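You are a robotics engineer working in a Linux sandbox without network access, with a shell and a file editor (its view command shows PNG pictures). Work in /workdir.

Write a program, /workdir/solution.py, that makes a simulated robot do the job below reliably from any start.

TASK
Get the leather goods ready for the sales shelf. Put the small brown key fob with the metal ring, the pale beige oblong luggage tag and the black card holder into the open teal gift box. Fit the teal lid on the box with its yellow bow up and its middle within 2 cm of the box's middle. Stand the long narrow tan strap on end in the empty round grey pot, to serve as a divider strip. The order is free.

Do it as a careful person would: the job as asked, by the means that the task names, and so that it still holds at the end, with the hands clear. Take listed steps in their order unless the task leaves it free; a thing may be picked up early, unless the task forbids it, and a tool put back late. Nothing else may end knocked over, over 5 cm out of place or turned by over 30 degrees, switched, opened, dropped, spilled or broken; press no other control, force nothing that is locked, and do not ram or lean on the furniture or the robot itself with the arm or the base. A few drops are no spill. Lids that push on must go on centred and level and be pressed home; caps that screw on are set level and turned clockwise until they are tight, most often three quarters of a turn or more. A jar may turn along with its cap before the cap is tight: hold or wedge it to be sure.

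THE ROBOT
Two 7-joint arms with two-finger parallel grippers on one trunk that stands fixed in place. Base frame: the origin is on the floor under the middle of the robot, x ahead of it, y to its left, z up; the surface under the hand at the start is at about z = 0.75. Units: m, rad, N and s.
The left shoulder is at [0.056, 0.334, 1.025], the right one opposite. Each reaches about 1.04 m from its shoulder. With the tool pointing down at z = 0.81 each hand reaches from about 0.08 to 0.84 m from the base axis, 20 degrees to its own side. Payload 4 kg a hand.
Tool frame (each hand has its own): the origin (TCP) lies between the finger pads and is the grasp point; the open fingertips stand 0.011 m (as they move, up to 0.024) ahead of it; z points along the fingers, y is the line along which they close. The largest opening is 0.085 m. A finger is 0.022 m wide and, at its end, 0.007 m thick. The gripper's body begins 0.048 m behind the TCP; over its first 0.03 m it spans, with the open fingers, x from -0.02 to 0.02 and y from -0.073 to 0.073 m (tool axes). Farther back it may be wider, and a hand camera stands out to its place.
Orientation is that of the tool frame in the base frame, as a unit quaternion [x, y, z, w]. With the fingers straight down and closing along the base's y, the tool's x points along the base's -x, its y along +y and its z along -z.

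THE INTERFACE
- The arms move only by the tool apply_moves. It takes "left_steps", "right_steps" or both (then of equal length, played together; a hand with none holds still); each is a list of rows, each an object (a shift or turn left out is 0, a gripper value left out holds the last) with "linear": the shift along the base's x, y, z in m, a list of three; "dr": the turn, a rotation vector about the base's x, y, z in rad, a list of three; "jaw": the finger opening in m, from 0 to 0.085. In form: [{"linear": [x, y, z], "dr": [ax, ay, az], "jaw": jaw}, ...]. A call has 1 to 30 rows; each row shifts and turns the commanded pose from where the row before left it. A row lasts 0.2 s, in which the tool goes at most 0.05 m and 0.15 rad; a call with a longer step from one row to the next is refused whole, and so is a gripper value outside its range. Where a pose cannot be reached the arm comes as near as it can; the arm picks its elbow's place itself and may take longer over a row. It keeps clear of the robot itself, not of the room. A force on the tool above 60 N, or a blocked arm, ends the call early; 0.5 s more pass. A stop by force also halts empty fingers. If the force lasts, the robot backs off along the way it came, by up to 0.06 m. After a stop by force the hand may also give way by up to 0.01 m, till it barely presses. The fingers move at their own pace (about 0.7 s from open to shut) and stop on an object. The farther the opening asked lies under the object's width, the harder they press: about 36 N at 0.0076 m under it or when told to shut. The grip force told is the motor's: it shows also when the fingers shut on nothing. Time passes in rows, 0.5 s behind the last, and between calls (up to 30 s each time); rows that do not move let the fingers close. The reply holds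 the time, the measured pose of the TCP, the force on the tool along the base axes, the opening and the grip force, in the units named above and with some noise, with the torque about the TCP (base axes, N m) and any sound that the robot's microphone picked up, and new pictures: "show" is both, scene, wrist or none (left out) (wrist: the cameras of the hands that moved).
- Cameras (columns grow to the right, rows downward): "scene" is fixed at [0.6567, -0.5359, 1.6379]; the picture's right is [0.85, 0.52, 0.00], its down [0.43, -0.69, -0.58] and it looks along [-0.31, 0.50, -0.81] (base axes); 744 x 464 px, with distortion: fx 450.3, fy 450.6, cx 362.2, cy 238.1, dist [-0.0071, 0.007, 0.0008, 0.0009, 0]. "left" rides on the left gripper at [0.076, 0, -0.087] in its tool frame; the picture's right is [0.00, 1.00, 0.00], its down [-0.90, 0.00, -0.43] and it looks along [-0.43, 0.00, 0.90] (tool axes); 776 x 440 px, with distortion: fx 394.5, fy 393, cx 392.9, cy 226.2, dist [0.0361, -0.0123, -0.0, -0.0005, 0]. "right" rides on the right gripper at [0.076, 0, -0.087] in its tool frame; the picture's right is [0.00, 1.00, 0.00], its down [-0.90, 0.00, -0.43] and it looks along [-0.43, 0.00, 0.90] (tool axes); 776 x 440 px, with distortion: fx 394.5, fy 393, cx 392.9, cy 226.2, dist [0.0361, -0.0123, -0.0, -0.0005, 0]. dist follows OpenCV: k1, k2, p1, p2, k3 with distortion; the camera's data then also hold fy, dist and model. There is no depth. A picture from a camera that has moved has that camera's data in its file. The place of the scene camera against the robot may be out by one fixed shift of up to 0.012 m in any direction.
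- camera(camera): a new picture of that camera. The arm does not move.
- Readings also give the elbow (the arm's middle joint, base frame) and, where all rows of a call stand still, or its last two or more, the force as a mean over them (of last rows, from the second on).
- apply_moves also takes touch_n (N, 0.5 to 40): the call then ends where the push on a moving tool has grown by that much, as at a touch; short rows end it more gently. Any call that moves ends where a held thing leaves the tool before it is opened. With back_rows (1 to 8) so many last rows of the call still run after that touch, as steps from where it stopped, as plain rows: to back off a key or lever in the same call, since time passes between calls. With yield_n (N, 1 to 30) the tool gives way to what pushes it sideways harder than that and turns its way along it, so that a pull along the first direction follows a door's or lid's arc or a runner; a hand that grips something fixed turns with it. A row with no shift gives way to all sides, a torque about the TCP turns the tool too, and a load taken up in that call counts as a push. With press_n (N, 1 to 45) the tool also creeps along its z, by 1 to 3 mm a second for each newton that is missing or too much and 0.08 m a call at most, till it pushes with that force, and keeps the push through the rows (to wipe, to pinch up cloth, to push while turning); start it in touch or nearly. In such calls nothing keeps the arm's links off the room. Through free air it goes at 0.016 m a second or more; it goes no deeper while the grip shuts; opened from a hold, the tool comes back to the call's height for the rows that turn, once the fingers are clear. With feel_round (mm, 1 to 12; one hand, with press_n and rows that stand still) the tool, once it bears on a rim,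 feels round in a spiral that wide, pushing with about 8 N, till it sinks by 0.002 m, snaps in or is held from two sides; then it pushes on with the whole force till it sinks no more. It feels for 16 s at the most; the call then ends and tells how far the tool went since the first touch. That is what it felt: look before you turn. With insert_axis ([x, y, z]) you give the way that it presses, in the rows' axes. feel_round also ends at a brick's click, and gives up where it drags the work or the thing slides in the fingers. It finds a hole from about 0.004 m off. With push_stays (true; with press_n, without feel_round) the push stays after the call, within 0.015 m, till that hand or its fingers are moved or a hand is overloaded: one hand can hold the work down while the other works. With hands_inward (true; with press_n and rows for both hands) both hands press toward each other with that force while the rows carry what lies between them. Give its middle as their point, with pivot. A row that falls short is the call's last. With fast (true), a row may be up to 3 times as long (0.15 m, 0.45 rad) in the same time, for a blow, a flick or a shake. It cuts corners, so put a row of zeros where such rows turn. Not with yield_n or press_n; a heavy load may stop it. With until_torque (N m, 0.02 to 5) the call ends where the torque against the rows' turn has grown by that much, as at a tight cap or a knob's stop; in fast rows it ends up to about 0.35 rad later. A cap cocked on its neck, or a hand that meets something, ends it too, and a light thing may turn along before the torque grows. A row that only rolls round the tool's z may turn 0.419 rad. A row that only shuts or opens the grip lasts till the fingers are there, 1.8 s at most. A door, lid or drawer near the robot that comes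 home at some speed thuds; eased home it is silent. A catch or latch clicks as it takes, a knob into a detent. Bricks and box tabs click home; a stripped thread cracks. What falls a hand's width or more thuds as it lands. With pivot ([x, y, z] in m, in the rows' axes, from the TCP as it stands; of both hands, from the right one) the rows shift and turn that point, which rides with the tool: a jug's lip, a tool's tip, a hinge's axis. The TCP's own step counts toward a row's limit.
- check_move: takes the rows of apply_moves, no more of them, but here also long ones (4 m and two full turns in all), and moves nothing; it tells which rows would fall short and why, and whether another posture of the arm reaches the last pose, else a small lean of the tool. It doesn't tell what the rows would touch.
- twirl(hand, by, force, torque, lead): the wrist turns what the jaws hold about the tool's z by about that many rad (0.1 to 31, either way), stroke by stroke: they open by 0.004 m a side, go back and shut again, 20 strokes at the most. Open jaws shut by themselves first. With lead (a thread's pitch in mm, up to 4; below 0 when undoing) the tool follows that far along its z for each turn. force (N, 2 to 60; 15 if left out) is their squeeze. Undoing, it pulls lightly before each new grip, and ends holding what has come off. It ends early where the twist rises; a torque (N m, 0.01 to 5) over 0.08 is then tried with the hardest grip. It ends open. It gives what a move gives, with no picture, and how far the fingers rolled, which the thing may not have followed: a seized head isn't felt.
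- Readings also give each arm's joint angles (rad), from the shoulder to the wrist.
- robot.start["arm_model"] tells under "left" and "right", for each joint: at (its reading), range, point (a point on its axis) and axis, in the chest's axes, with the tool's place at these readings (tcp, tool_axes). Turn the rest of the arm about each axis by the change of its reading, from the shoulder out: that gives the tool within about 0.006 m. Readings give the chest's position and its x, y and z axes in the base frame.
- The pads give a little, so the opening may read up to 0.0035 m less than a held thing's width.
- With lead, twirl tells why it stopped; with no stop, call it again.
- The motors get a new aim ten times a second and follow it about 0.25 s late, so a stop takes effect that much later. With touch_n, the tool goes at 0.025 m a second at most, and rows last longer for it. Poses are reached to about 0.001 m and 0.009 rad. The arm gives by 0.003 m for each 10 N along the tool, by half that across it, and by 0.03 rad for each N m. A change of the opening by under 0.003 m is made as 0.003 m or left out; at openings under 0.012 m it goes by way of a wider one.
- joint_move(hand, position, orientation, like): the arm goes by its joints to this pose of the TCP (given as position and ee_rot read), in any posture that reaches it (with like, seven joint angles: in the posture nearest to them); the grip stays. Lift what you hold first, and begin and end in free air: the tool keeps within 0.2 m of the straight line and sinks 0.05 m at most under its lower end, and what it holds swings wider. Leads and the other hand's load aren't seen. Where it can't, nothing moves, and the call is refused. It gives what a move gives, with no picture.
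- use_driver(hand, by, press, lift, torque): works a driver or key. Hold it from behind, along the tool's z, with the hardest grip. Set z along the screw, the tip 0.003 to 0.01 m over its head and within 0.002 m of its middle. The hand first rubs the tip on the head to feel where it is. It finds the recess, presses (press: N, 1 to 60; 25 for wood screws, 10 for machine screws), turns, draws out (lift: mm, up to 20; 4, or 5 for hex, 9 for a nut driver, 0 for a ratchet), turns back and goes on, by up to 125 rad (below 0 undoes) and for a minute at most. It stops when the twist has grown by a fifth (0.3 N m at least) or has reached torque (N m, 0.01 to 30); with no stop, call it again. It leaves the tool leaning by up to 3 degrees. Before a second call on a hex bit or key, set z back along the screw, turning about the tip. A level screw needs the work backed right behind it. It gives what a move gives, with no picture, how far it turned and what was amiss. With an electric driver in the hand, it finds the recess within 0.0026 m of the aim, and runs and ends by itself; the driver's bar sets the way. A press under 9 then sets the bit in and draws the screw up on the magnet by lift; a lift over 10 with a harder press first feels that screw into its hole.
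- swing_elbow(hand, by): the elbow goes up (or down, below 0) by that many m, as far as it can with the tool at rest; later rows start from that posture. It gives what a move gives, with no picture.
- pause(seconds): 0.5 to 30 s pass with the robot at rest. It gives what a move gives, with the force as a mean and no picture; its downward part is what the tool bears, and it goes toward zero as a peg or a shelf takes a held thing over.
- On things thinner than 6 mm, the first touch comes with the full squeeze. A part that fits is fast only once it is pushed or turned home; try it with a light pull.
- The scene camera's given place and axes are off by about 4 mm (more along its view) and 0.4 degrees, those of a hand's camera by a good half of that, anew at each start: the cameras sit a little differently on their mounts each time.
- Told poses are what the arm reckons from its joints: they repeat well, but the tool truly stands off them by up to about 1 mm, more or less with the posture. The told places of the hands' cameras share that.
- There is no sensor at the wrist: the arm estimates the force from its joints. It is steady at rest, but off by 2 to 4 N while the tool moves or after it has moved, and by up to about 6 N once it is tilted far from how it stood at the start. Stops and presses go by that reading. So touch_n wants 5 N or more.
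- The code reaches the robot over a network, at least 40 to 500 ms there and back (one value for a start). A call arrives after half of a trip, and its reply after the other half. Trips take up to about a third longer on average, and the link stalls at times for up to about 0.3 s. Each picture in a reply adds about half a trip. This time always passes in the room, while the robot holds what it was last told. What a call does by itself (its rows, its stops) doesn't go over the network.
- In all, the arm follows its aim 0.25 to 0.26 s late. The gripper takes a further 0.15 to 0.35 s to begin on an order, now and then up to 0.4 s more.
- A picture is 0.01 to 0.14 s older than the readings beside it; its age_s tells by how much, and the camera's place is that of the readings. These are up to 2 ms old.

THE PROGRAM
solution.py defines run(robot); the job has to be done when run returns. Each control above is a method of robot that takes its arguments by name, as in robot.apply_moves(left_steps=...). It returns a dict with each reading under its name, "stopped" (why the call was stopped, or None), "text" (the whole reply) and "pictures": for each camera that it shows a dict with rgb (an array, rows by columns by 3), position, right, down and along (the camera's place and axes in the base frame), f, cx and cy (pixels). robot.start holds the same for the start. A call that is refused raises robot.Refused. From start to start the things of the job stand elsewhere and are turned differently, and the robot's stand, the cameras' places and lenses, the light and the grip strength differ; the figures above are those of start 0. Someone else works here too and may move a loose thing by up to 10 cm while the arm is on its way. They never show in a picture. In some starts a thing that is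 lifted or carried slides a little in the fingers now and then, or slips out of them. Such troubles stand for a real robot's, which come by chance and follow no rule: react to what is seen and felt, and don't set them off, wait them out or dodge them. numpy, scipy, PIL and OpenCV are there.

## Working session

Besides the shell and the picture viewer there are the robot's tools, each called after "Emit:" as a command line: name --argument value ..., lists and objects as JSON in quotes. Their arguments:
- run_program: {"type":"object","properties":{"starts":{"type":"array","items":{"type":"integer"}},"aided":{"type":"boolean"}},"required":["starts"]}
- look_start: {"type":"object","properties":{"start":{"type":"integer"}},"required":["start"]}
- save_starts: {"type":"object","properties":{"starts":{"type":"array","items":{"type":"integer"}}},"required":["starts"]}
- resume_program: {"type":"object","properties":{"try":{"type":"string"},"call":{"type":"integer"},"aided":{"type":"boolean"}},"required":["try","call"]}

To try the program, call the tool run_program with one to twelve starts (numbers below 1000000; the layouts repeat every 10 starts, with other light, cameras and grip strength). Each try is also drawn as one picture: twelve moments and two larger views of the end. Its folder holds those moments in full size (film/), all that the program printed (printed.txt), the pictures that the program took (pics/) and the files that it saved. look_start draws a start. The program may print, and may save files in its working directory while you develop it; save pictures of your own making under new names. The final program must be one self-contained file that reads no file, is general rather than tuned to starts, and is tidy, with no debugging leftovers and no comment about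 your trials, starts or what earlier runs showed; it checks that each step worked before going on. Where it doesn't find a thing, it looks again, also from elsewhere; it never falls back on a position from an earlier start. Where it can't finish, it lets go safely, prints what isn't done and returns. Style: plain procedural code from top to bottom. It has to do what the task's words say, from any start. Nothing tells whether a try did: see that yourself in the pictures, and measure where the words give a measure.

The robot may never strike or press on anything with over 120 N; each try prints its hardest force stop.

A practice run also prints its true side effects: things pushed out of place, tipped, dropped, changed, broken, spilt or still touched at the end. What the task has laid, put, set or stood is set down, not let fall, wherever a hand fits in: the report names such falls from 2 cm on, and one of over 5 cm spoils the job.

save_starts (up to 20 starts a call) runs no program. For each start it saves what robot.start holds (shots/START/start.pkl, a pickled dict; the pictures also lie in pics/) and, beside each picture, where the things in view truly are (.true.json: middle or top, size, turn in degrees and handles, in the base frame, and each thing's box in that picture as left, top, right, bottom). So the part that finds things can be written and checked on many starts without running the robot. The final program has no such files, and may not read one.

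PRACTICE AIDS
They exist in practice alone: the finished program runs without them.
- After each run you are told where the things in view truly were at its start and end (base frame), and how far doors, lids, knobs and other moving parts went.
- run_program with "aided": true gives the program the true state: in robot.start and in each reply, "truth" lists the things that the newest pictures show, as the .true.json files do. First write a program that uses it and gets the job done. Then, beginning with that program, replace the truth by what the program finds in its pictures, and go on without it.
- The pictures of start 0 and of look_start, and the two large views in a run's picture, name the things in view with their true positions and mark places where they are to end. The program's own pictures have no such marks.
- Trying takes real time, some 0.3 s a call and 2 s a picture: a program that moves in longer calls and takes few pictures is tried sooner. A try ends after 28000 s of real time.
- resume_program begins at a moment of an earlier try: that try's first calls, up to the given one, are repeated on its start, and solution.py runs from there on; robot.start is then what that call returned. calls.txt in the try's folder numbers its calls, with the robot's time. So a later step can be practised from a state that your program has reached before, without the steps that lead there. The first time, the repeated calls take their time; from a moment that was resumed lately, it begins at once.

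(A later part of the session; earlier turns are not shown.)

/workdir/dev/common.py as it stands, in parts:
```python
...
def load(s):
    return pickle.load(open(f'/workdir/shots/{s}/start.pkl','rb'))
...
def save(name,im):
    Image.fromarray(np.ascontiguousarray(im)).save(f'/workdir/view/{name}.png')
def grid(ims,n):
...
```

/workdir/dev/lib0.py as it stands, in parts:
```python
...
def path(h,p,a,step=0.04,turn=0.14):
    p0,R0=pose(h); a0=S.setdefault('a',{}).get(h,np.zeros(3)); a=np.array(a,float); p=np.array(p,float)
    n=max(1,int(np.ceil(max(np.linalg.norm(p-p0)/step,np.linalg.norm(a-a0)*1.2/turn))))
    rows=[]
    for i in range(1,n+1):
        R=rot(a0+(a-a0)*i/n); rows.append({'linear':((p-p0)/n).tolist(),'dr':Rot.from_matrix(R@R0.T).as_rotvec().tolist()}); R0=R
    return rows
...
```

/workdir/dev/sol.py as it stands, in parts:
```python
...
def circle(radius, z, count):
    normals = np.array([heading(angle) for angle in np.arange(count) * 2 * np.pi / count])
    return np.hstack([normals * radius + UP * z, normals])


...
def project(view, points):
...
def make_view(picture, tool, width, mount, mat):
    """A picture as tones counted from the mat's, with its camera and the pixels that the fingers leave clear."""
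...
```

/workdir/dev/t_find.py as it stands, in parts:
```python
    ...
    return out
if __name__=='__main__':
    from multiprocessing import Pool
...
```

```bash
cd /workdir && sed -n 420,1007p dev/sol.py
```

```text
    pixels = project(view, points)
    along = project(view, points + np.cross(pose[:3, 2], normal) * 0.001) - pixels
    across = along[:, ::-1] * [1, -1] / np.maximum(np.linalg.norm(along, axis=1, keepdims=True), 1e-9)
    per_mm = np.sum((project(view, points + normal * 0.001) - pixels) * across, 1)
    across *= np.sign(per_mm)[:, None]
    span = int(2 * max(2, reach * 1000 * np.median(abs(per_mm)))) + 4
    line = pixels[:, None] + np.arange(-span, span + 1)[:, None] / 2 * across[:, None]
    clear, profile = mask_at(view['clear'], line), sample(view['tone'] @ np.float32(thing['contrast']), line)
    fall = (profile[:, :-6] - profile[:, 6:]) * (clear[:, :-6] & clear[:, 6:])
    peak = fall[:, 1:-1].argmax(1) + 1
    before, top, after = (fall[np.arange(len(edge)), peak + k] for k in (-1, 0, 1))
    fine = np.clip((after - before) / (2 * np.maximum(2 * top - before - after, 1e-6)), -1, 1)
    visible = clear[:, span - 4:span + 5].all(1)
    target = pixels + ((peak + 3 - span + fine) / 2)[:, None] * across
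    return edge, target, across, abs(per_mm), visible, visible & (top > thing['step'])


def fit_thing(view, name, pose, freedom=LYING, reaches=(0.007, 0.004, 0.002)):
    """Pull the thing's outline onto the picture's edges; freedom is how far the pose may give along and about its
    axes. Returns the pose, how well outline and colours agree (0 to 1) and the share of the outline in view."""
    thing, start, change = THINGS[name], pose, np.zeros(6)
    for reach in reaches:
        edge, target, across, per_mm, visible, found = find_edges(view, thing, pose, reach)
        if found.sum() < 10:
            return pose, 0.0, visible.mean()

        def misfit(change):
            pixels = project(view, carry(start @ pose_of(change[:3], turn(change[3:])), edge))
            return np.r_[np.sum((pixels - target) * across, 1)[found], change / freedom]

        scale = max(0.7, reach * 250 * np.median(per_mm))
        change = least_squares(misfit, change, loss='cauchy', f_scale=scale, x_scale=freedom).x
        pose = start @ pose_of(change[:3], turn(change[3:]))
    quality = np.sum(abs(misfit(change)[:-6]) < np.maximum(1, 0.9 * per_mm[found])) / visible.sum()
    quality *= colour_agreement(view, thing, pose[None])[0][0]
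    if 'notch' in thing:
        notch, pocket = sample(view['tone'], project(view, carry(pose, [thing['notch'], thing['notch'] * [1, -1, 1]])))
        hidden = not mask_at(view['clear'], project(view, carry(pose, thing['notch']))).any()
        quality *= 1 if hidden or np.median(notch[:, 2]) > np.median(pocket[:, 2]) + 0.12 else 0.3
    return pose, quality, visible.mean()


def best_sighting(view, name, area=AREA, base=TABLE, least_visible=0.7):
    """The thing's best pose in this view and a score for it, or (None, 0)."""
    best = None, 0.0
    for pose in likely_poses(view, THINGS[name], base, area):
        pose, quality, visible = fit_thing(view, name, pose)
        if quality > 0.45 and visible > least_visible and quality * visible > best[1]:
            best = pose, quality * visible
    return best


def around(pose, reach):
    return pose[0, 3] - reach, pose[0, 3] + reach, pose[1, 3] - reach, pose[1, 3] + reach


# ---------------------------------------------------------------- moving and looking

def tool_pose(job, hand):
    reading = job['reading']
    return pose_of(reading[hand + '_position'], Rotation.from_quat(reading[hand + '_ee_rot']).as_matrix())


def opening(job, hand):
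    return job['reading'][hand + '_gripper_width']


def holds(job, hand, name):
    return job['reading'][hand + '_grasp_force'] > 8 and abs(opening(job, hand) - GRIPS[name]['width']) < 0.004


def rows_between(start, end, step=0.04, swing=0.14):
    change = end - start
    count = int(max(np.linalg.norm(change[:3]) / step, abs(change[3:]).sum() / swing)) + 1
    axes = [stance_pose(stance)[:3, :3] for stance in np.linspace(start, end, count + 1)]
    return [{'linear': (change[:3] / count).tolist(), 'dr': Rotation.from_matrix(b @ a.T).as_rotvec().tolist()}
            for a, b in zip(axes, axes[1:])]


def arrived(job, hand, stance):
    """Whether the hand is at the stance; the commanded stance is kept in step either way."""
    gap = np.linalg.inv(stance_pose(stance)) @ tool_pose(job, hand)
    there = (not job['reading']['stopped'] and np.linalg.norm(gap[:3, 3]) < 0.005
             and Rotation.from_matrix(gap[:3, :3]).magnitude() < 0.03)
    job['aim'][hand] = stance if there else stance_of(hand, tool_pose(job, hand))
    return there


def move(job, hand, stance, jaw=None, step=0.04, touch=None):
    """Go straight to the stance; with touch, stop at a push of so many newtons. True if the hand got there."""
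    start, rows = job['aim'][hand], rows_between(job['aim'][hand], stance, step)
    if jaw is not None:
        rows[0]['jaw'] = jaw
    for i in range(0, len(rows), 30):
        job['reading'] = job['robot'].apply_moves(**{hand + '_steps': rows[i:i + 30]}, **({'touch_n': touch} if touch else {}))
        if not arrived(job, hand, start + (stance - start) * min(1, (i + 30) / len(rows))):
            if 'force on the tool changed' in (job['reading']['stopped'] or '') and np.allclose(start[3:], stance[3:]):
                way = (stance - start)[:3] / np.linalg.norm((stance - start)[:3])
                job['aim'][hand] = shifted(start, way * ((job['aim'][hand] - start)[:3] @ way))
            return False
    return True


def move_both(job, stance):
    """Bring the left hand to the stance and the right hand to its mirror image, with open fingers."""
    rows = {hand: rows_between(job['aim'][hand], mirrored(hand, stance)) for hand in SIDE}
    count = max(len(own) for own in rows.values())
    for own in rows.values():
        own += [{'linear': [0, 0, 0]}] * (count - len(own))
        own[0]['jaw'] = 0.085
    for i in range(0, count, 30):
        job['reading'] = job['robot'].apply_moves(**{hand + '_steps': rows[hand][i:i + 30] for hand in SIDE})
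    for hand in SIDE:
        arrived(job, hand, mirrored(hand, stance))


def set_jaw(job, hand, width):
    job['reading'] = job['robot'].apply_moves(**{hand + '_steps': [{'jaw': width}] + [{'linear': [0, 0, 0]}] * 2})


def rise(job, hand, z=CLEAR):
    """Go straight up to the height, on from wherever a stop ends the move."""
    for _ in range(3):
        if job['aim'][hand][2] < z - 0.002:
            move(job, hand, at_height(job['aim'][hand], z), step=0.025)


def travel(job, hand, stance, jaw=None):
    """Go over everything to a stance in free air, with the other hand out of the way."""
    other = 'left' if hand == 'right' else 'right'
    if np.linalg.norm(job['aim'][other][:2] - mirrored(other, REST)[:2]) > 0.02:
        rise(job, other)
        move(job, other, mirrored(other, REST))
    rise(job, hand)
    return move(job, hand, stance, jaw)


def in_reach(job, hand, stances):
    rows, start = [], job['aim'][hand]
    for stance in stances:
        rows, start = rows + rows_between(start, stance, 0.12, 0.42), stance
    return 'every row is in reach' in job['robot'].check_move(**{hand + '_steps': rows[:30]})['text']


def snapshot(job, hand):
    job['reading'] = job['robot'].pause(seconds=0.5)
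    return job['robot'].camera(camera=hand)['pictures'][hand], tool_pose(job, hand), opening(job, hand)


def look(job, hand):
    return make_view(*snapshot(job, hand), job['mount'][hand], job['mat'][hand])


def survey(job):
    """Look over the table with both hands, calibrate their cameras on it and note where the things are."""
    shots = {hand: [] for hand in SIDE}
    for stance in SURVEY:
        move_both(job, stance)
        for hand in SIDE:
            shots[hand].append(snapshot(job, hand))
    move_both(job, REST)
    for hand in SIDE:
        views = [make_view(*shot, np.zeros(6), np.zeros(3)) for shot in shots[hand]]
        job['mat'][hand], job['mount'][hand] = mat_tone(views), find_mount(views)
        job['survey'] += [make_view(*shot, job['mount'][hand], job['mat'][hand]) for shot in shots[hand][:3]]
    for view in job['survey']:
        view['bare'] = bare_table(view)
    for name in THINGS:
        pose, _ = max((best_sighting(view, name) for view in job['survey']), key=lambda sighting: sighting[1])
        if pose is not None:
            job['where'][name] = pose


def notice(job, view, name, least_visible=0.7):
    """Note where the view shows the thing, if it does: near its last place if that is known, else anywhere."""
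    area = around(job['where'][name], 0.14) if name in job['where'] else AREA
    pose, _ = best_sighting(view, name, area, least_visible=least_visible)
    if pose is not None:
        job['where'][name] = pose
    return pose is not None


def search(job, name, hands=tuple(SIDE)):
    """Look for the thing from one place after another, starting on the side where it was last."""
    last = job['where'].pop(name, np.eye(4))
    for hand in sorted(hands, key=lambda hand: -SIDE[hand] * last[1, 3]):
        for stance in LOOKOUTS:
            travel(job, hand, mirrored(hand, stance), 0.085)
            if notice(job, look(job, hand), name):
                return True
    return False


def look_over(job, hand, name, yaw):
    """Look at the thing from above, and at the tall things round it. True if it was seen."""
    travel(job, hand, np.r_[job['where'][name][:2, 3], CLEAR + 0.03, yaw, 0, 0], 0.085)
    view = look(job, hand)
    for other in ('box', 'lid', 'pot'):
        if other != name and other in job['where'] and not ('lid' in job['done'] and other != 'pot'):
            notice(job, view, other)
    return notice(job, view, name)


# ---------------------------------------------------------------- planning

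def room(job, points, skip):
    """The least distance from the points, and all above them, to the known things other than skip."""
    least = 0.03
    for name, pose in job['where'].items():
        if name not in skip:
            thing, local = THINGS[name], (points - pose[:3, 3]) @ pose[:3, :3]
            beside = np.hypot(*np.maximum(abs(local[:, :2]) - thing['half'], 0).T) - thing.get('radius', 0)
            least = min(least, np.maximum(beside, local[:, 2] - thing['height']).min())
    return least


def unseen_share(job, points):
    """The share of the points through which no picture of the survey saw the bare table."""
    return 1 - np.any([mask_at(view['bare'], project(view, points)) for view in job['survey']], 0).mean()


def risk(job, points):
    """A cost for bringing the raised parts of the hand where unknown things may stand."""
    raised = points[(points[:, 2] > TABLE + 0.04) & (points[:, 2] < TABLE + 0.16)]
    return unseen_share(job, raised) if len(raised) else 0.0


def touching(spot, angles, width):
    """The stance in which the fingertips, so far open, just touch a level surface with their middle at the spot."""
    axes = stance_pose(np.r_[0, 0, 0, angles])[:3, :3]
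    tips = patch(0.011, width / 2 + 0.005, fingertip(width), 2, 2) @ axes.T
    return np.r_[spot[:2] - tips.mean(0)[:2], spot[2] - tips[:, 2].min(), angles]


def grasps(job, hand, name, pose):
    """All ways to take the thing at this pose, best first, as (cost, room round the hand, stance)."""
    grip, found = GRIPS[name], []
    points = hand_points(grip['open'])
    for flip in (0, np.pi):
        yaw = wrist_yaw(hand, yaw_of(pose) + grip['skew'] + flip)
        for rank, (along, tilt) in enumerate(grip['choices']):
            spot = pose[:3, 3] + heading(yaw) * along + UP * grip['z']
            stance = touching(spot, [yaw, tilt, grip['roll'] * np.cos(flip)], grip['open'])
            placed = carry(stance_pose(stance), points)
            free = room(job, placed, [name])
            cost = max(0, 1 - free / 0.015) + 0.5 * (rank > 0) + 2 * risk(job, placed) + 0.05 * abs(yaw - SIDE[hand] * 0.5)
            found.append((cost, free, stance))
    return sorted(found, key=lambda grasp: grasp[0])


def choose_grasp(job, hand, name):
    for _, free, stance in grasps(job, hand, name, job['where'][name]):
        failed = any(np.linalg.norm(stance - other) < 0.02 for other in job['blocked'])
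        if free > 0.005 and not failed and in_reach(job, hand, [at_height(stance, CLEAR), stance]):
            return stance
    return None


def slides(job, hand, name):
    """Ways to slide a flat piece to where the hand has room, best first, as (cost, stance, shift)."""
    pose, thing, fist, found = job['where'][name], THINGS[name], hand_points(0), []
    outline = sides(*np.add(thing['half'], 0.012), 0, 0, 0.01)[:, :3]
    start_room = room(job, carry(pose, thing['body']), [name])
    for distance in (0.02, 0.035, 0.05, 0.07, 0.09):
        for way in np.arange(16) * np.pi / 8:
            shift = heading(way) * distance
            swept = np.vstack([carry(pose, thing['body']) + shift * share for share in (0.25, 0.5, 0.75, 1)])
            if room(job, swept, [name]) < min(start_room, 0.008) - 0.001:
                continue
            after = pose_of(shift) @ pose
            free = max(grasp[1] for grasp in grasps(job, hand, name, after) if -0.5 < SIDE[hand] * grasp[2][3] < 4.4)
            if free < 0.012:
                continue
            fresh = carry(after, outline)
            fresh = fresh[(abs(carry(np.linalg.inv(pose), fresh)[:, :2]) > np.add(thing['half'], 0.004)).any(1)]
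            cost = 5 * distance - 20 * min(free, 0.022) + 3 * unseen_share(job, fresh)
            for yaw in SIDE[hand] * np.arange(-0.4, 3.6, 0.4):
                for tilt in (0, 0.3, -0.3):
                    stance = touching(pose[:3, 3] + UP * thing['z'], [yaw, tilt, 0], 0)
                    placed = carry(stance_pose(stance), fist)
                    free = room(job, np.vstack([placed, placed + shift / 2, placed + shift]), [name])
                    if free > 0.005:
                        found.append((cost - 20 * min(free, 0.015) + abs(tilt) / 3 + abs(yaw) / 50, stance, shift))
        if len(found) > 60:
            break
    return sorted(found, key=lambda slide: slide[0])


def box_entry(job, hand, name, held):
    """The stance in which the fingers and the piece stand on the box's floor, along its diagonal."""
    box, width = job['where']['box'], GRIPS[name]['width'] + 0.007
    whole = hand_points(width)
    points = np.vstack([whole[whole[:, 2] > fingertip(width) - 0.095], carry(held, THINGS[name]['body'])])
    diagonal = nearest(yaw_of(box) + np.pi / 4, np.pi / 2, SIDE[hand] * 0.5)
    found = []
    for yaw in diagonal + np.arange(-0.12, 0.13, 0.02):
        inside = points @ stance_pose(np.r_[0, 0, 0, yaw, 0, 0])[:3, :3].T @ box[:3, :3]
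        low, high = inside.min(0), inside.max(0)
        position = carry(box, [-(low[0] + high[0]) / 2, -(low[1] + high[1]) / 2, FLOOR - low[2]])
        found.append(((high - low)[:2].max(), np.r_[position, yaw, 0, 0]))
    return min(found, key=lambda entry: entry[0])[1]


def pot_entries(job, hand, held):
    """Stances in which the held strap stands in the pot, leaning a little away from the hand; best first."""
    pot, lean, points, found = job['where']['pot'], 0.17, hand_points(0.06), []
    foot, head = sorted(carry(held, [[-0.065, 0, 0.0015], [0.065, 0, 0.0015]]), key=lambda end: end[0])
    tilt = np.pi / 2 - lean - np.arctan2(foot[2] - head[2], head[0] - foot[0])
    shoulder = np.array([0.056, SIDE[hand] * 0.334, 1.025])
    for yaw in SIDE[hand] * np.arange(0.8, 4.75, 0.26):
        axes = stance_pose(np.r_[0, 0, 0, yaw, tilt, 0])[:3, :3]
        stance = np.r_[pot[:3, 3] - heading(yaw) * 0.006 + UP * (FLOOR + 0.002) - axes @ foot, yaw, tilt, 0]
        placed = carry(stance_pose(stance), points)
        free = room(job, placed, ['strap', 'pot'])
        stretch = np.linalg.norm(stance[:3] - 0.31 * axes[:, 2] - shoulder)
        if free > 0.008:
            found.append((3 * abs(stretch - 0.48) + 0.1 * abs(abs(yaw) - 2.6) - 20 * free + risk(job, placed), stance))
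    return [stance for _, stance in sorted(found, key=lambda entry: entry[0])]


# ---------------------------------------------------------------- taking and putting

def lower(job, hand, stance, beyond):
    """Go straight down to the stance and at most so far beyond it, until the hand feels a touch.
    Returns how far above the stance it stopped."""
    start = at_height(job['aim'][hand], stance[2] + 0.012)
    if job['aim'][hand][2] <= start[2] or move(job, hand, start, step=0.005, touch=7):
        move(job, hand, at_height(start, stance[2] - beyond), step=0.002, touch=5)
    return tool_pose(job, hand)[2, 3] - stance[2]


def make_room(job, hand, name):
    """Slide a flat piece away from what stands too near it, with the shut fingertips pressed on its middle."""
    for _, stance, shift in slides(job, hand, name)[:8]:
        if in_reach(job, hand, [at_height(stance, CLEAR), stance, shifted(stance, shift)]):
            if travel(job, hand, at_height(stance, CLEAR), 0.0) and lower(job, hand, stance, 0.008) < 0.01:
                pressing = shifted(job['aim'][hand], -0.0025 * UP)
                move(job, hand, pressing)
                move(job, hand, shifted(pressing, shift), step=0.005)
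                job['where'][name] = pose_of(shift) @ job['where'][name]
            rise(job, hand)
            return


def in_fingers(view, name, held):
    """The held thing's pose in the tool frame as the view shows it, or None if it has shifted far."""
    pose, quality, _ = fit_thing(view, name, view['tool'] @ held, HELD, (0.005, 0.003, 0.0015))
    now = np.linalg.inv(view['tool']) @ pose
    change = np.linalg.inv(held) @ now
    steady = np.linalg.norm(change[:3, 3]) < 0.005 and Rotation.from_matrix(change[:3, :3]).magnitude() < 0.1
    return now if quality > 0.45 and steady else None


def take(job, name):
    """Grip the thing and lift it. Returns the hand that has it and its pose in that tool's frame, or None."""
    if name not in job['where'] and not search(job, name):
        return None
    grip, pose = GRIPS[name], job['where'][name]
    hand = 'left' if pose[1, 3] > (0.15 if name in ('strap', 'lid') else 0.03) else 'right'
    stance = choose_grasp(job, hand, name)
    if not look_over(job, hand, name, 0.0 if stance is None else stance[3]):
        search(job, name)
        return None
    if np.linalg.norm(job['where'][name][:3, 3] - pose[:3, 3]) > 0.03:
        return None
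    stance = choose_grasp(job, hand, name)
    if stance is None:
        make_room(job, hand, name)
        return None
    if not move(job, hand, at_height(stance, CLEAR - 0.03), grip['open']) or lower(job, hand, stance, 0.006) > 0.009:
        job['blocked'].append(stance)
        rise(job, hand)
        return None

    view = look(job, hand)
    pose, quality, _ = fit_thing(view, name, job['where'][name], reaches=(0.005, 0.003, 0.0015))
    off = (np.linalg.inv(job['where'][name]) @ pose)[:2, 3]
    if quality < 0.45 or abs(off).max() > 0.004:
        rise(job, hand)
        return None
    advance = (fingertip(grip['width']) - fingertip(grip['open'])) * np.cos(stance[4])
    move(job, hand, shifted(job['aim'][hand], UP * (advance + (0.001 if grip['z'] else -0.0005))))
    set_jaw(job, hand, 0.0)
    held = np.linalg.inv(tool_pose(job, hand)) @ pose
    held[1, 3] = 0
    job['loads'][hand] = name, job['aim'][hand]
    if holds(job, hand, name) and move(job, hand, shifted(job['aim'][hand], 0.02 * UP), step=0.007):
        rise(job, hand)
    if holds(job, hand, name):
        return hand, held
    put_back(job, hand)
    return None


def let_go(job, hand, width):
    """Open the fingers so far and lift the hand clear."""
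    set_jaw(job, hand, width)
    rise(job, hand)
    job['loads'].pop(hand, None)


def put_back(job, hand):
    """Set down what the hand still has where it was taken from."""
    name, stance = job['loads'][hand]
    if job['reading'][hand + '_grasp_force'] > 8 and opening(job, hand) > 0.002:
        if np.linalg.norm(job['aim'][hand][:2] - stance[:2]) > 0.002:
            travel(job, hand, at_height(stance, max(CLEAR, job['aim'][hand][2])))
        lower(job, hand, stance, 0.004)
    let_go(job, hand, max(GRIPS[name]['open'], min(0.085, opening(job, hand) + 0.01)))


def look_past_load(job, hand, held, target, stance, least_visible):
    """From the stance, measure how the load lies in the fingers and where the target stands; if the target has gone,
    let the other hand find it. Returns the load's pose (None if it has slipped) and whether the target is in place."""
    name = job['loads'][hand][0]
    travel(job, hand, stance)
    view = look(job, hand)
    held = in_fingers(view, name, held) if holds(job, hand, name) else None
    if held is None:
        return None, False
    view, before = hide(view, carry(view['tool'] @ held, THINGS[name]['body']), 3), job['where'][target]
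    pose, quality, visible = fit_thing(view, target, before)
    if quality > 0.6 and visible > least_visible:
        job['where'][target] = pose
    elif not notice(job, view, target, 0.4):
        if not search(job, target, [other for other in SIDE if other != hand]):
            job['where'][target] = before
        return held, False
    return held, np.linalg.norm(job['where'][target][:3, 3] - before[:3, 3]) < 0.01


def over_box(job, pose):
    return abs((np.linalg.inv(job['where']['box']) @ pose)[:2, 3]).max() < 0.05


def pack(job, name):
    """One attempt to lay a piece into the box. True if it is in there."""
    taken = take(job, name)
    if taken is None:
        return False
    hand, held = taken
    for _ in range(5):
        held, ready = look_past_load(job, hand, held, 'box', at_height(box_entry(job, hand, name, held), CLEAR), 0.25)
        if held is None:
            break
        stance = box_entry(job, hand, name, held)
        if not ready or not move(job, hand, at_height(stance, TABLE + 0.15)):
            continue
        above = lower(job, hand, shifted(stance, 0.01 * UP), 0.014)
        if not holds(job, hand, name):
            break
        if above < 0.012:
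            released = tool_pose(job, hand) @ held
            let_go(job, hand, GRIPS[name]['width'] + 0.007)
            job['where'][name] = released
            if not notice(job, look(job, hand), 'box', 0.5):
                search(job, 'box')
            return 'box' in job['where'] and over_box(job, released)
        rise(job, hand)
    put_back(job, hand)
    return False


def lid_stance(job, hand, held, z, offset=(0, 0)):
    """The stance that holds the lid level and square over the box, with its lower edge at the height z."""
    box = job['where']['box']
    stances = [stance_of(hand, flat_pose(np.r_[carry(box, [*offset, 0])[:2], z], yaw_of(box) + quarter * np.pi / 2)
                         @ np.linalg.inv(held)) for quarter in range(4)]
    return min(stances, key=lambda stance: abs(stance[3] - SIDE[hand] * 0.5))


def close_box(job):
    """One attempt to fit the lid. True if it sits on the box."""
    taken = take(job, 'lid')
    if taken is None:
        return False
    hand, held = taken
    rim = TABLE + THINGS['box']['height']
    offsets = [(0, 0), (0, 0), (0.001, 0.001), (-0.001, -0.001), (0.001, -0.001), (-0.001, 0.001)]
    for _ in range(9):
        stance = lid_stance(job, hand, held, rim + 0.09)
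        held, ready = look_past_load(job, hand, held, 'box', shifted(stance, heading(stance[3]) * 0.012), 0.15)
        if held is None or not offsets:
            break
        if not ready:
            continue
        stance = lid_stance(job, hand, held, rim + 0.004, offsets.pop(0))
        if not (move(job, hand, at_height(stance, stance[2] + 0.025))
                and move(job, hand, stance, step=0.005, touch=6)):
            continue
        job['reading'] = job['robot'].pause(seconds=0.5)
        move(job, hand, shifted(stance, (stance[:3] - tool_pose(job, hand)[:3, 3]) * [1, 1, 0]))
        seat = stance[2] - 0.004 - LID_DEPTH
        move(job, hand, at_height(job['aim'][hand], seat - 0.006), step=0.002, touch=5)
        if not holds(job, hand, 'lid'):
            break
        if job['reading']['stopped'] and abs(tool_pose(job, hand)[2, 3] - seat) < 0.005:
            move(job, hand, shifted(job['aim'][hand], -0.004 * UP), step=0.002)
            move(job, hand, shifted(job['aim'][hand], 0.004 * UP), step=0.002)
            let_go(job, hand, GRIPS['lid']['open'])
            return lid_is_on(job, hand)
        rise(job, hand)
    put_back(job, hand)
    return False


def lid_is_on(job, hand):
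    box = job['where']['box']
    travel(job, hand, np.r_[box[:2, 3], CLEAR + 0.03, job['aim'][hand][3], 0, 0], 0.085)
    pose, _ = best_sighting(look(job, hand), 'lid', around(box, 0.03), TABLE + THINGS['box']['height'] - LID_DEPTH)
    if pose is not None:
        job['where']['lid'] = pose
    return pose is not None and np.linalg.norm(pose[:2, 3] - box[:2, 3]) < 0.008


def stand_strap(job):
    """One attempt to stand the strap in the pot. True if it stands there."""
    taken = take(job, 'strap')
    if taken is None:
        return False
    hand, held = taken
    tried, high = [], TABLE + 0.28
    for _ in range(6):
        pot, yaw = job['where']['pot'], SIDE[hand] * 1.6
        lookout = np.r_[pot[:2, 3] + heading(yaw)[:2] * 0.03, high, yaw, 0, 0]
        held, ready = look_past_load(job, hand, held, 'pot', lookout, 0.5)
        if held is None:
            break
        if not ready:
            continue
        stance = next((stance for stance in pot_entries(job, hand, held) if stance[3] not in tried and in_reach(
            job, hand, [at_height(stance, high), stance, shifted(stance, -0.03 * UP)])), None)
        if stance is None:
            break
        tried.append(stance[3])
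        if move(job, hand, at_height(stance, high)) and move(job, hand, shifted(stance, 0.1 * UP)):
            move(job, hand, stance, step=0.005, touch=5)
        if not holds(job, hand, 'strap'):
            break
        if tool_pose(job, hand)[2, 3] < stance[2] + 0.008:
            let_go(job, hand, 0.06)
            rise(job, hand, high)
            return strap_stands(job, hand)
        rise(job, hand, high)
    put_back(job, hand)
    return False


def strap_stands(job, hand):
    """Whether the strap's colour shows in the pot's mouth, seen from above."""
    pot, yaw = job['where']['pot'], job['aim'][hand][3]
    travel(job, hand, np.r_[pot[:2, 3] - heading(yaw)[:2] * 0.03, TABLE + 0.26, yaw, 0, 0], 0.085)
    view = look(job, hand)
    mouth = project(view, carry(pot, patch(0.02, 0.02, THINGS['pot']['height'], 15, 15)))
    leather = mask_at(coloured(view, 'tan') | coloured(view, 'brown'), mouth).mean()
    return leather > 0.05 and mask_at(coloured(view, 'slate'), mouth).mean() > 0.15


def attempt(job, name, needed, step):
    """Repeat a step of the job until it has worked, as long as the things that it needs can be found."""
    for _ in range(8):
        if not all(thing in job['where'] or search(job, thing) for thing in (needed, name)):
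            return
        if step():
            job['done'].append(name)
            return


def run(robot):
    job = {'robot': robot, 'reading': robot.start, 'aim': {}, 'mount': {}, 'mat': {}, 'survey': [], 'where': {},
           'loads': {}, 'blocked': [], 'done': []}
    for hand in SIDE:
        job['aim'][hand] = stance_of(hand, tool_pose(job, hand))
    try:
        survey(job)
        for name in GOODS:
            attempt(job, name, 'box', lambda: pack(job, name))
        attempt(job, 'lid', 'box', lambda: close_box(job))
        attempt(job, 'strap', 'pot', lambda: stand_strap(job))
    except robot.Refused as refusal:
        print('The robot refused a move:', refusal)
    for hand in list(job['loads']):
        put_back(job, hand)
    for hand in SIDE:
        rise(job, hand)
    move_both(job, REST)
    left = [name for name in GOODS + ('lid', 'strap') if name not in job['done']]
    print('Not done: ' + ', '.join(left) if left else 'The goods are in the closed box and the strap stands in the pot.')
```

```bash
cd /workdir && cut -c1-230 runs/012_start5/log.txt | sed -n 1,140p
```

```text
    0  > survey 
    2   shot 0 left [0.36 0.25 1.17 0 0 0] w 0.0851 TRUE key fob [0.528, 0.438, 0.753] y-65 t0 TRUE luggage tag [0.452, -0.377, 0.751] y-155 t0 TRUE strap [0.408, 0.155, 0.751] y20 t0 TRUE card holder [0.431, 0.335, 0.753] y-86 t0
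    4   shot 1 right [0.36 -0.25 1.17 -0 0 0] w 0.0851
    7   shot 2 left [0.47 0.2 1.1 0 0 0] w 0.0851
    8   shot 3 right [0.47 -0.2 1.1 -0 0 0] w 0.0851
   15   shot 4 left [0.46 0.27 1.1 3.142 0 0] w 0.0851
   16   shot 5 right [0.46 -0.27 1.1 -3.142 0 0] w 0.0851
   19   shot 6 left [0.45 0.25 0.95 3.142 0 0] w 0.0851
   20   shot 7 right [0.45 -0.25 0.95 -3.142 0 0] w 0.0851
   26   shot 8 left [0.44 0.25 0.95 0 0 0] w 0.0851
   27   shot 9 right [0.44 -0.25 0.95 -0 0 0] w 0.0851
   30   = find_mount (   ) -> [0.0018 -0.0006 0.0032 -0.0013 0.0013 0.0017]
   30   = find_mount (   ) -> [-0.0009 0.002 -0.0049 0 0.0005 -0.0018]
   30  < survey -> None
   30  > pack  card holder
   30   > take  card holder
   30    = choose_grasp  left card holder -> [0.4228 0.3339 0.7677 1.634 0 0.035]
   41    shot 10 left [0.4234 0.3339 0.99 1.634 0 0] w 0.0851
   41    sight box (None 0)
   41    sight lid (None 0)
   41    sight pot (None 0)
   41    sight card holder (P(0.4237 0.3338 0.7500|-86.3 0.0 -0.0) 1)
   41    = choose_grasp  left card holder -> [0.4231 0.3338 0.7677 1.635 0 0.035]
   52    = move  left [0.4231 0.3338 0.7617 1.635 0 0.035] -> False stopped in row 10 (left hand): t [0.4231 0.3338 0.7677 1.635 0 0.035]
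   52    = lower  left [0.4231 0.3338 0.7677 1.635 0 0.035] 0.006 -> -4.569e-05
   53    shot 11 left [0.4231 0.3338 0.7677 1.635 0 0.035] w 0.0704
   53    fit card holder (P(0.4243 0.3320 0.7500|-86.5 -0.0 -0.0) 0.8283 1)
   59   < take -> (left P(0.0002 0.0000 0.0208|0.3 -0.1 178.3))
   62   shot 12 left [0.5378 0.1019 0.96 0.7848 0 0] w 0.0587 TRUE card holder [0.546, 0.097, 0.942] y-135 t2
   62   fit card holder (P(0.5394 0.1004 0.9374|-135.2 0.7 -5.3) 0.2508 0.8586)
   62   = in_fingers  card holder P(0.0002 0.0000 0.0208|0.3 -0.1 178.3) -> None
   62   > put_back  left
   64    = move  left [0.4231 0.3338 0.96 1.635 0 0.035] None -> False stopped in row 4 (left hand): th [0.4778 0.2259 0.9599 1.243 0 0.0172]
   74    = move  left [0.4778 0.2259 0.766 1.243 0 0.0172] -> False stopped in row 5 (left hand): th [0.4778 0.2259 0.7787 1.243 0 0.0172]
   74    = lower  left [0.4231 0.3338 0.77 1.635 0 0.035] 0.004 -> 0.00865
   78   < put_back -> None
   78  < pack -> False
   78  > pack  card holder
   78   > take  card holder
   78    = choose_grasp  left card holder -> [0.4231 0.3338 0.7677 1.635 0 0.035]
   81    shot 13 left [0.4237 0.3338 0.99 1.635 0 0] w 0.0851 TRUE card holder [0.467, 0.207, 0.753] y-150 t0
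   81    sight box (None 0)
   81    sight lid (None 0)
   81    sight pot (None 0)
   81    sight card holder (None 0)
   81    > search  card holder
   85     shot 14 left [0.38 0.05 1.15 0 0 0] w 0.0851
   85     sight card holder (P(0.4620 0.2110 0.7500|-149.8 0.0 -0.0) 1)
   85    < search -> True
   85   < take -> None
   85  < pack -> False
   85  > pack  card holder
   85   > take  card holder
   85    = choose_grasp  left card holder -> None
   88    shot 15 left [0.462 0.211 0.99 0 0 0] w 0.0851
   88    sight box (P(0.5392 0.1001 0.7500|-0.1 -0.0 0.0) 0.7662)
   88    sight lid (None 0)
   88    sight pot (None 0)
   88    sight card holder (P(0.4630 0.2129 0.7500|-149.9 0.0 -0.0) 1)
   88    = choose_grasp  left card holder -> None
   88    > make_room  left card holder
  101     = move  left [0.4564 0.2157 0.7724 -0.4 -0.3 0] -> False stopped in row 9 (left hand): th [0.4564 0.2157 0.7806 -0.4 -0.3 0]
  101     = lower  left [0.4564 0.2157 0.7804 -0.4 -0.3 0] 0.008 -> 0.0001953
  107    < make_room -> None
  107   < take -> None
  107  < pack -> False
  107  > pack  card holder
  107   > take  card holder
  107    = choose_grasp  left card holder -> [0.4981 0.2488 0.7677 0.5254 0 0.035]
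  110    shot 16 left [0.4984 0.2483 0.99 0.5254 0 0] w 0.0851 TRUE card holder [0.498, 0.236, 0.753] y-149 t0
  110    sight box (None 0)
  110    sight lid (None 0)
  110    sight pot (None 0)
  110    sight card holder (None 0)
  110    > search  card holder
  114     shot 17 left [0.38 0.05 1.15 0 0 0] w 0.0851
  114     sight card holder (P(0.4928 0.2401 0.7500|-149.7 0.0 -0.0) 0.9899)
  114    < search -> True
  114   < take -> None
  114  < pack -> False
  114  > pack  card holder
  114   > take  card holder
  114    = choose_grasp  left card holder -> [0.4925 0.2406 0.7677 0.5295 0 0.035]
  117    shot 18 left [0.4928 0.2401 0.99 0.5295 0 0] w 0.0851
  117    sight box (P(0.5393 0.1004 0.7500|89.9 -0.0 0.0) 0.65)
  117    sight lid (None 0)
  117    sight pot (None 0)
  117    sight card holder (None 0)
  117    > search  card holder
  120     shot 19 left [0.38 0.05 1.15 0 0 0] w 0.0851
  120     sight card holder (P(0.4927 0.2399 0.7500|-149.6 0.0 -0.0) 0.9899)
  120    < search -> True
  120   < take -> None
  120  < pack -> False
  120  > pack  card holder
  120   > take  card holder
  120    = choose_grasp  left card holder -> [0.4924 0.2404 0.7677 0.5309 0 0.035]
  124    shot 20 left [0.4927 0.2399 0.99 0.5309 0 0] w 0.0851
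  124    sight box (P(0.5394 0.1001 0.7500|89.9 -0.0 0.0) 0.6879)
  124    sight lid (None 0)
  124    sight pot (None 0)
  124    sight card holder (None 0)
  124    > search  card holder
  127     shot 21 left [0.38 0.05 1.15 0 0 0] w 0.0851
  127     sight card holder (P(0.4928 0.2399 0.7500|-149.6 0.0 -0.0) 1)
  127    < search -> True
  127   < take -> None
  127  < pack -> False
  127  > pack  card holder
  127   > take  card holder
  127    = choose_grasp  left card holder -> [0.4926 0.2404 0.7677 0.5305 0 0.035]
  132    shot 22 left [0.4928 0.2399 0.99 0.5305 0 0] w 0.0851
  132    sight box (P(0.5395 0.1000 0.7500|89.9 -0.0 0.0) 0.7)
  132    sight lid (None 0)
  132    sight pot (None 0)
  132    sight card holder (None 0)
  132    > search  card holder
  135     shot 23 left [0.38 0.05 1.15 0 0 0] w 0.0851
  135     sight card holder (None 0)
  139     shot 24 left [0.56 0.02 1.1 0 0 0] w 0.0851
  139     sight card holder (P(0.4941 0.2408 0.7500|-149.7 0.0 -0.0) 0.637)
  139    < search -> True
  139   < take -> None
  139  < pack -> False
  139  > pack  card holder
  139   > take  card holder
  139    = choose_grasp  left card holder -> [0.4938 0.2413 0.7677 0.5281 0 0.035]
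  143    shot 25 left [0.4941 0.2408 0.99 0.5281 0 0] w 0.0851
  143    sight box (P(0.5394 0.1001 0.7500|89.9 -0.0 0.0) 0.6575)
  143    sight lid (None 0)
  143    sight pot (None 0)
  143    sight card holder (None 0)
  143    > search  card holder
  146     shot 26 left [0.38 0.05 1.15 0 0 0] w 0.0851
  146     sight card holder (None 0)
  150     shot 27 left [0.56 0.02 1.1 0 0 0] w 0.0851
  150     sight card holder (None 0)
  157     shot 28 left [0.52 0.02 1.1 3.142 0 0] w 0.0851
  157     sight card holder (None 0)
  161     shot 29 left [0.46 0.3 1.12 1.571 0 0] w 0.0851
```

```bash
cd /workdir && cat dev/common.py && cat > dev/rs.py <<'EOF'
import sys, pickle, importlib, numpy as np, cv2
sys.path.insert(0,'/workdir/dev')
import sol
from sol import *
np.set_printoptions(precision=4, suppress=True, linewidth=200)
class Run:
    def __init__(s, name):
        s.d = pickle.load(open(f'/workdir/runs/{name}/shots.pkl','rb')); s.shots = s.d['shots']
    def rgb(s, i): return cv2.imdecode(s.shots[i]['pic']['png'], 1)
    def view(s, i):
        sh = s.shots[i]; p = dict(sh['pic']); p['rgb'] = s.rgb(i)
        return sol.make_view(p, sh['tool'], sh['w'], s.d['mount'][sh['hand']], s.d['mat'][sh['hand']])
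def sv(name, im): cv2.imwrite(f'/workdir/view/{name}.png', np.ascontiguousarray(im[..., ::-1]))
def tile(ims, cols=2, scale=1):
    ims = [cv2.resize(i, None, fx=scale, fy=scale, interpolation=cv2.INTER_AREA) if scale != 1 else i for i in ims]
    while len(ims) % cols: ims.append(np.zeros_like(ims[0]))
    return np.vstack([np.hstack(ims[i:i+cols]) for i in range(0, len(ims), cols)])
def label(im, t):
    im = im.copy(); cv2.putText(im, str(t), (6, 22), 0, 0.7, (255, 0, 0), 2); return im
def draw(im, view, pts, col=(255,0,255), r=1):
    for p in sol.project(view, pts): cv2.circle(im, (int(round(p[0]*16)), int(round(p[1]*16))), r*16, col, -1, cv2.LINE_AA, 4)
    return im
if __name__ == '__main__':
    r = Run(sys.argv[1]); ids = [int(a) for a in sys.argv[2:]]
    sv('s', tile([label(r.rgb(i), i) for i in ids], 2 if len(ids) < 7 else 3, 1 if len(ids) < 7 else 0.66))
EOF
python dev/rs.py 012_start5 11 12 13 16; grep -n "row 4\|thud\|left the" runs/012_start5/calls.txt | head; sed -n 28,50p runs/012_start5/calls.txt | cut -c1-250
```

```text
import pickle, json, numpy as np, cv2
from PIL import Image
def load(s):
    return pickle.load(open(f'/workdir/shots/{s}/start.pkl','rb'))
def truth(s):
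    T={}
    for c in ['scene','left','right']:
        for t in json.load(open(f'/workdir/shots/{s}/pics/000_{c}.true.json'))['things']:
            k=t['name']+('_top' if 'top' in t else '')
            T.setdefault(k,t)
    return T
def save(name,im):
    Image.fromarray(np.ascontiguousarray(im)).save(f'/workdir/view/{name}.png')
def grid(ims,n):
    h=max(i.shape[0] for i in ims); w=max(i.shape[1] for i in ims)
    rows=(len(ims)+n-1)//n
    out=np.zeros((rows*h,n*w,3),np.uint8)
    for k,i in enumerate(ims):
        if i.ndim==2: i=np.dstack([i]*3)
        out[k//n*h:k//n*h+i.shape[0],k%n*w:k%n*w+i.shape[1]]=i
    return out
from scipy.spatial.transform import Rotation as Rot
np.set_printoptions(precision=4, suppress=True, linewidth=150)
def project(pic,P):
    P=np.asarray(P,float); d=P-np.asarray(pic['position'])
    z=d@np.asarray(pic['along']); z=np.where(z<1e-3,np.nan,z)
    x=d@np.asarray(pic['right'])/z; y=d@np.asarray(pic['down'])/z
    k1,k2,p1,p2,k3=pic.get('dist',[0]*5); r2=x*x+y*y
    g=1+r2*(k1+r2*(k2+r2*k3)); g=np.where(r2>2,np.nan,g)
    return np.stack([pic['cx']+pic['f']*(x*g+2*p1*x*y+p2*(r2+2*x*x)),pic['cy']+pic.get('fy',pic['f'])*(y*g+p1*(r2+2*y*y)+2*p2*x*y)],-1)
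def plane_view(pic,o,u,v,nu,nv,res):
    a=(np.arange(nu)-(nu-1)/2)*res; b=(np.arange(nv)-(nv-1)/2)*res
    P=np.asarray(o)+a[None,:,None]*np.asarray(u)+b[:,None,None]*np.asarray(v)
    uv=np.nan_to_num(project(pic,P),nan=-99).astype(np.float32)
    return cv2.remap(pic['rgb'],uv[...,0],uv[...,1],cv2.INTER_CUBIC)
def top(pic,c,yaw,z,n=400,res=0.0004,tick=0.01):
    u=np.array([np.cos(yaw),np.sin(yaw),0]); v=np.array([np.sin(yaw),-np.cos(yaw),0])
    im=plane_view(pic,[c[0],c[1],z],u,v,n,n,res).copy()
    if tick:
        m=int(n*res/2/tick)
        for i in range(-m,m+1):
            for j in range(-m,m+1):
                cv2.circle(im,(int(round((n-1)/2+i*tick/res)),int(round((n-1)/2+j*tick/res))),1 if (i or j) else 2,(255,0,0),-1)
    return im
def lp(path):
    return pickle.load(open(path,'rb'))
28 39.5 s apply_moves
29 40.6 s pause
30 40.6 s camera
31 40.9 s check_move
32 42.3 s apply_moves
33 48.8 s apply_moves
34 49.6 s apply_moves
35 52.2 s apply_moves
36 53.2 s pause
37 53.4 s camera
38 54.2 s apply_moves
39 55.9 s apply_moves
40 57.1 s apply_moves
41 59.0 s apply_moves
42 61.1 s apply_moves
43 62.2 s pause
44 62.2 s camera
45 64.0 s apply_moves
46 70.6 s apply_moves
47 72.5 s apply_moves
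48 74.0 s apply_moves
49 76.0 s apply_moves
50 78.3 s apply_moves
```

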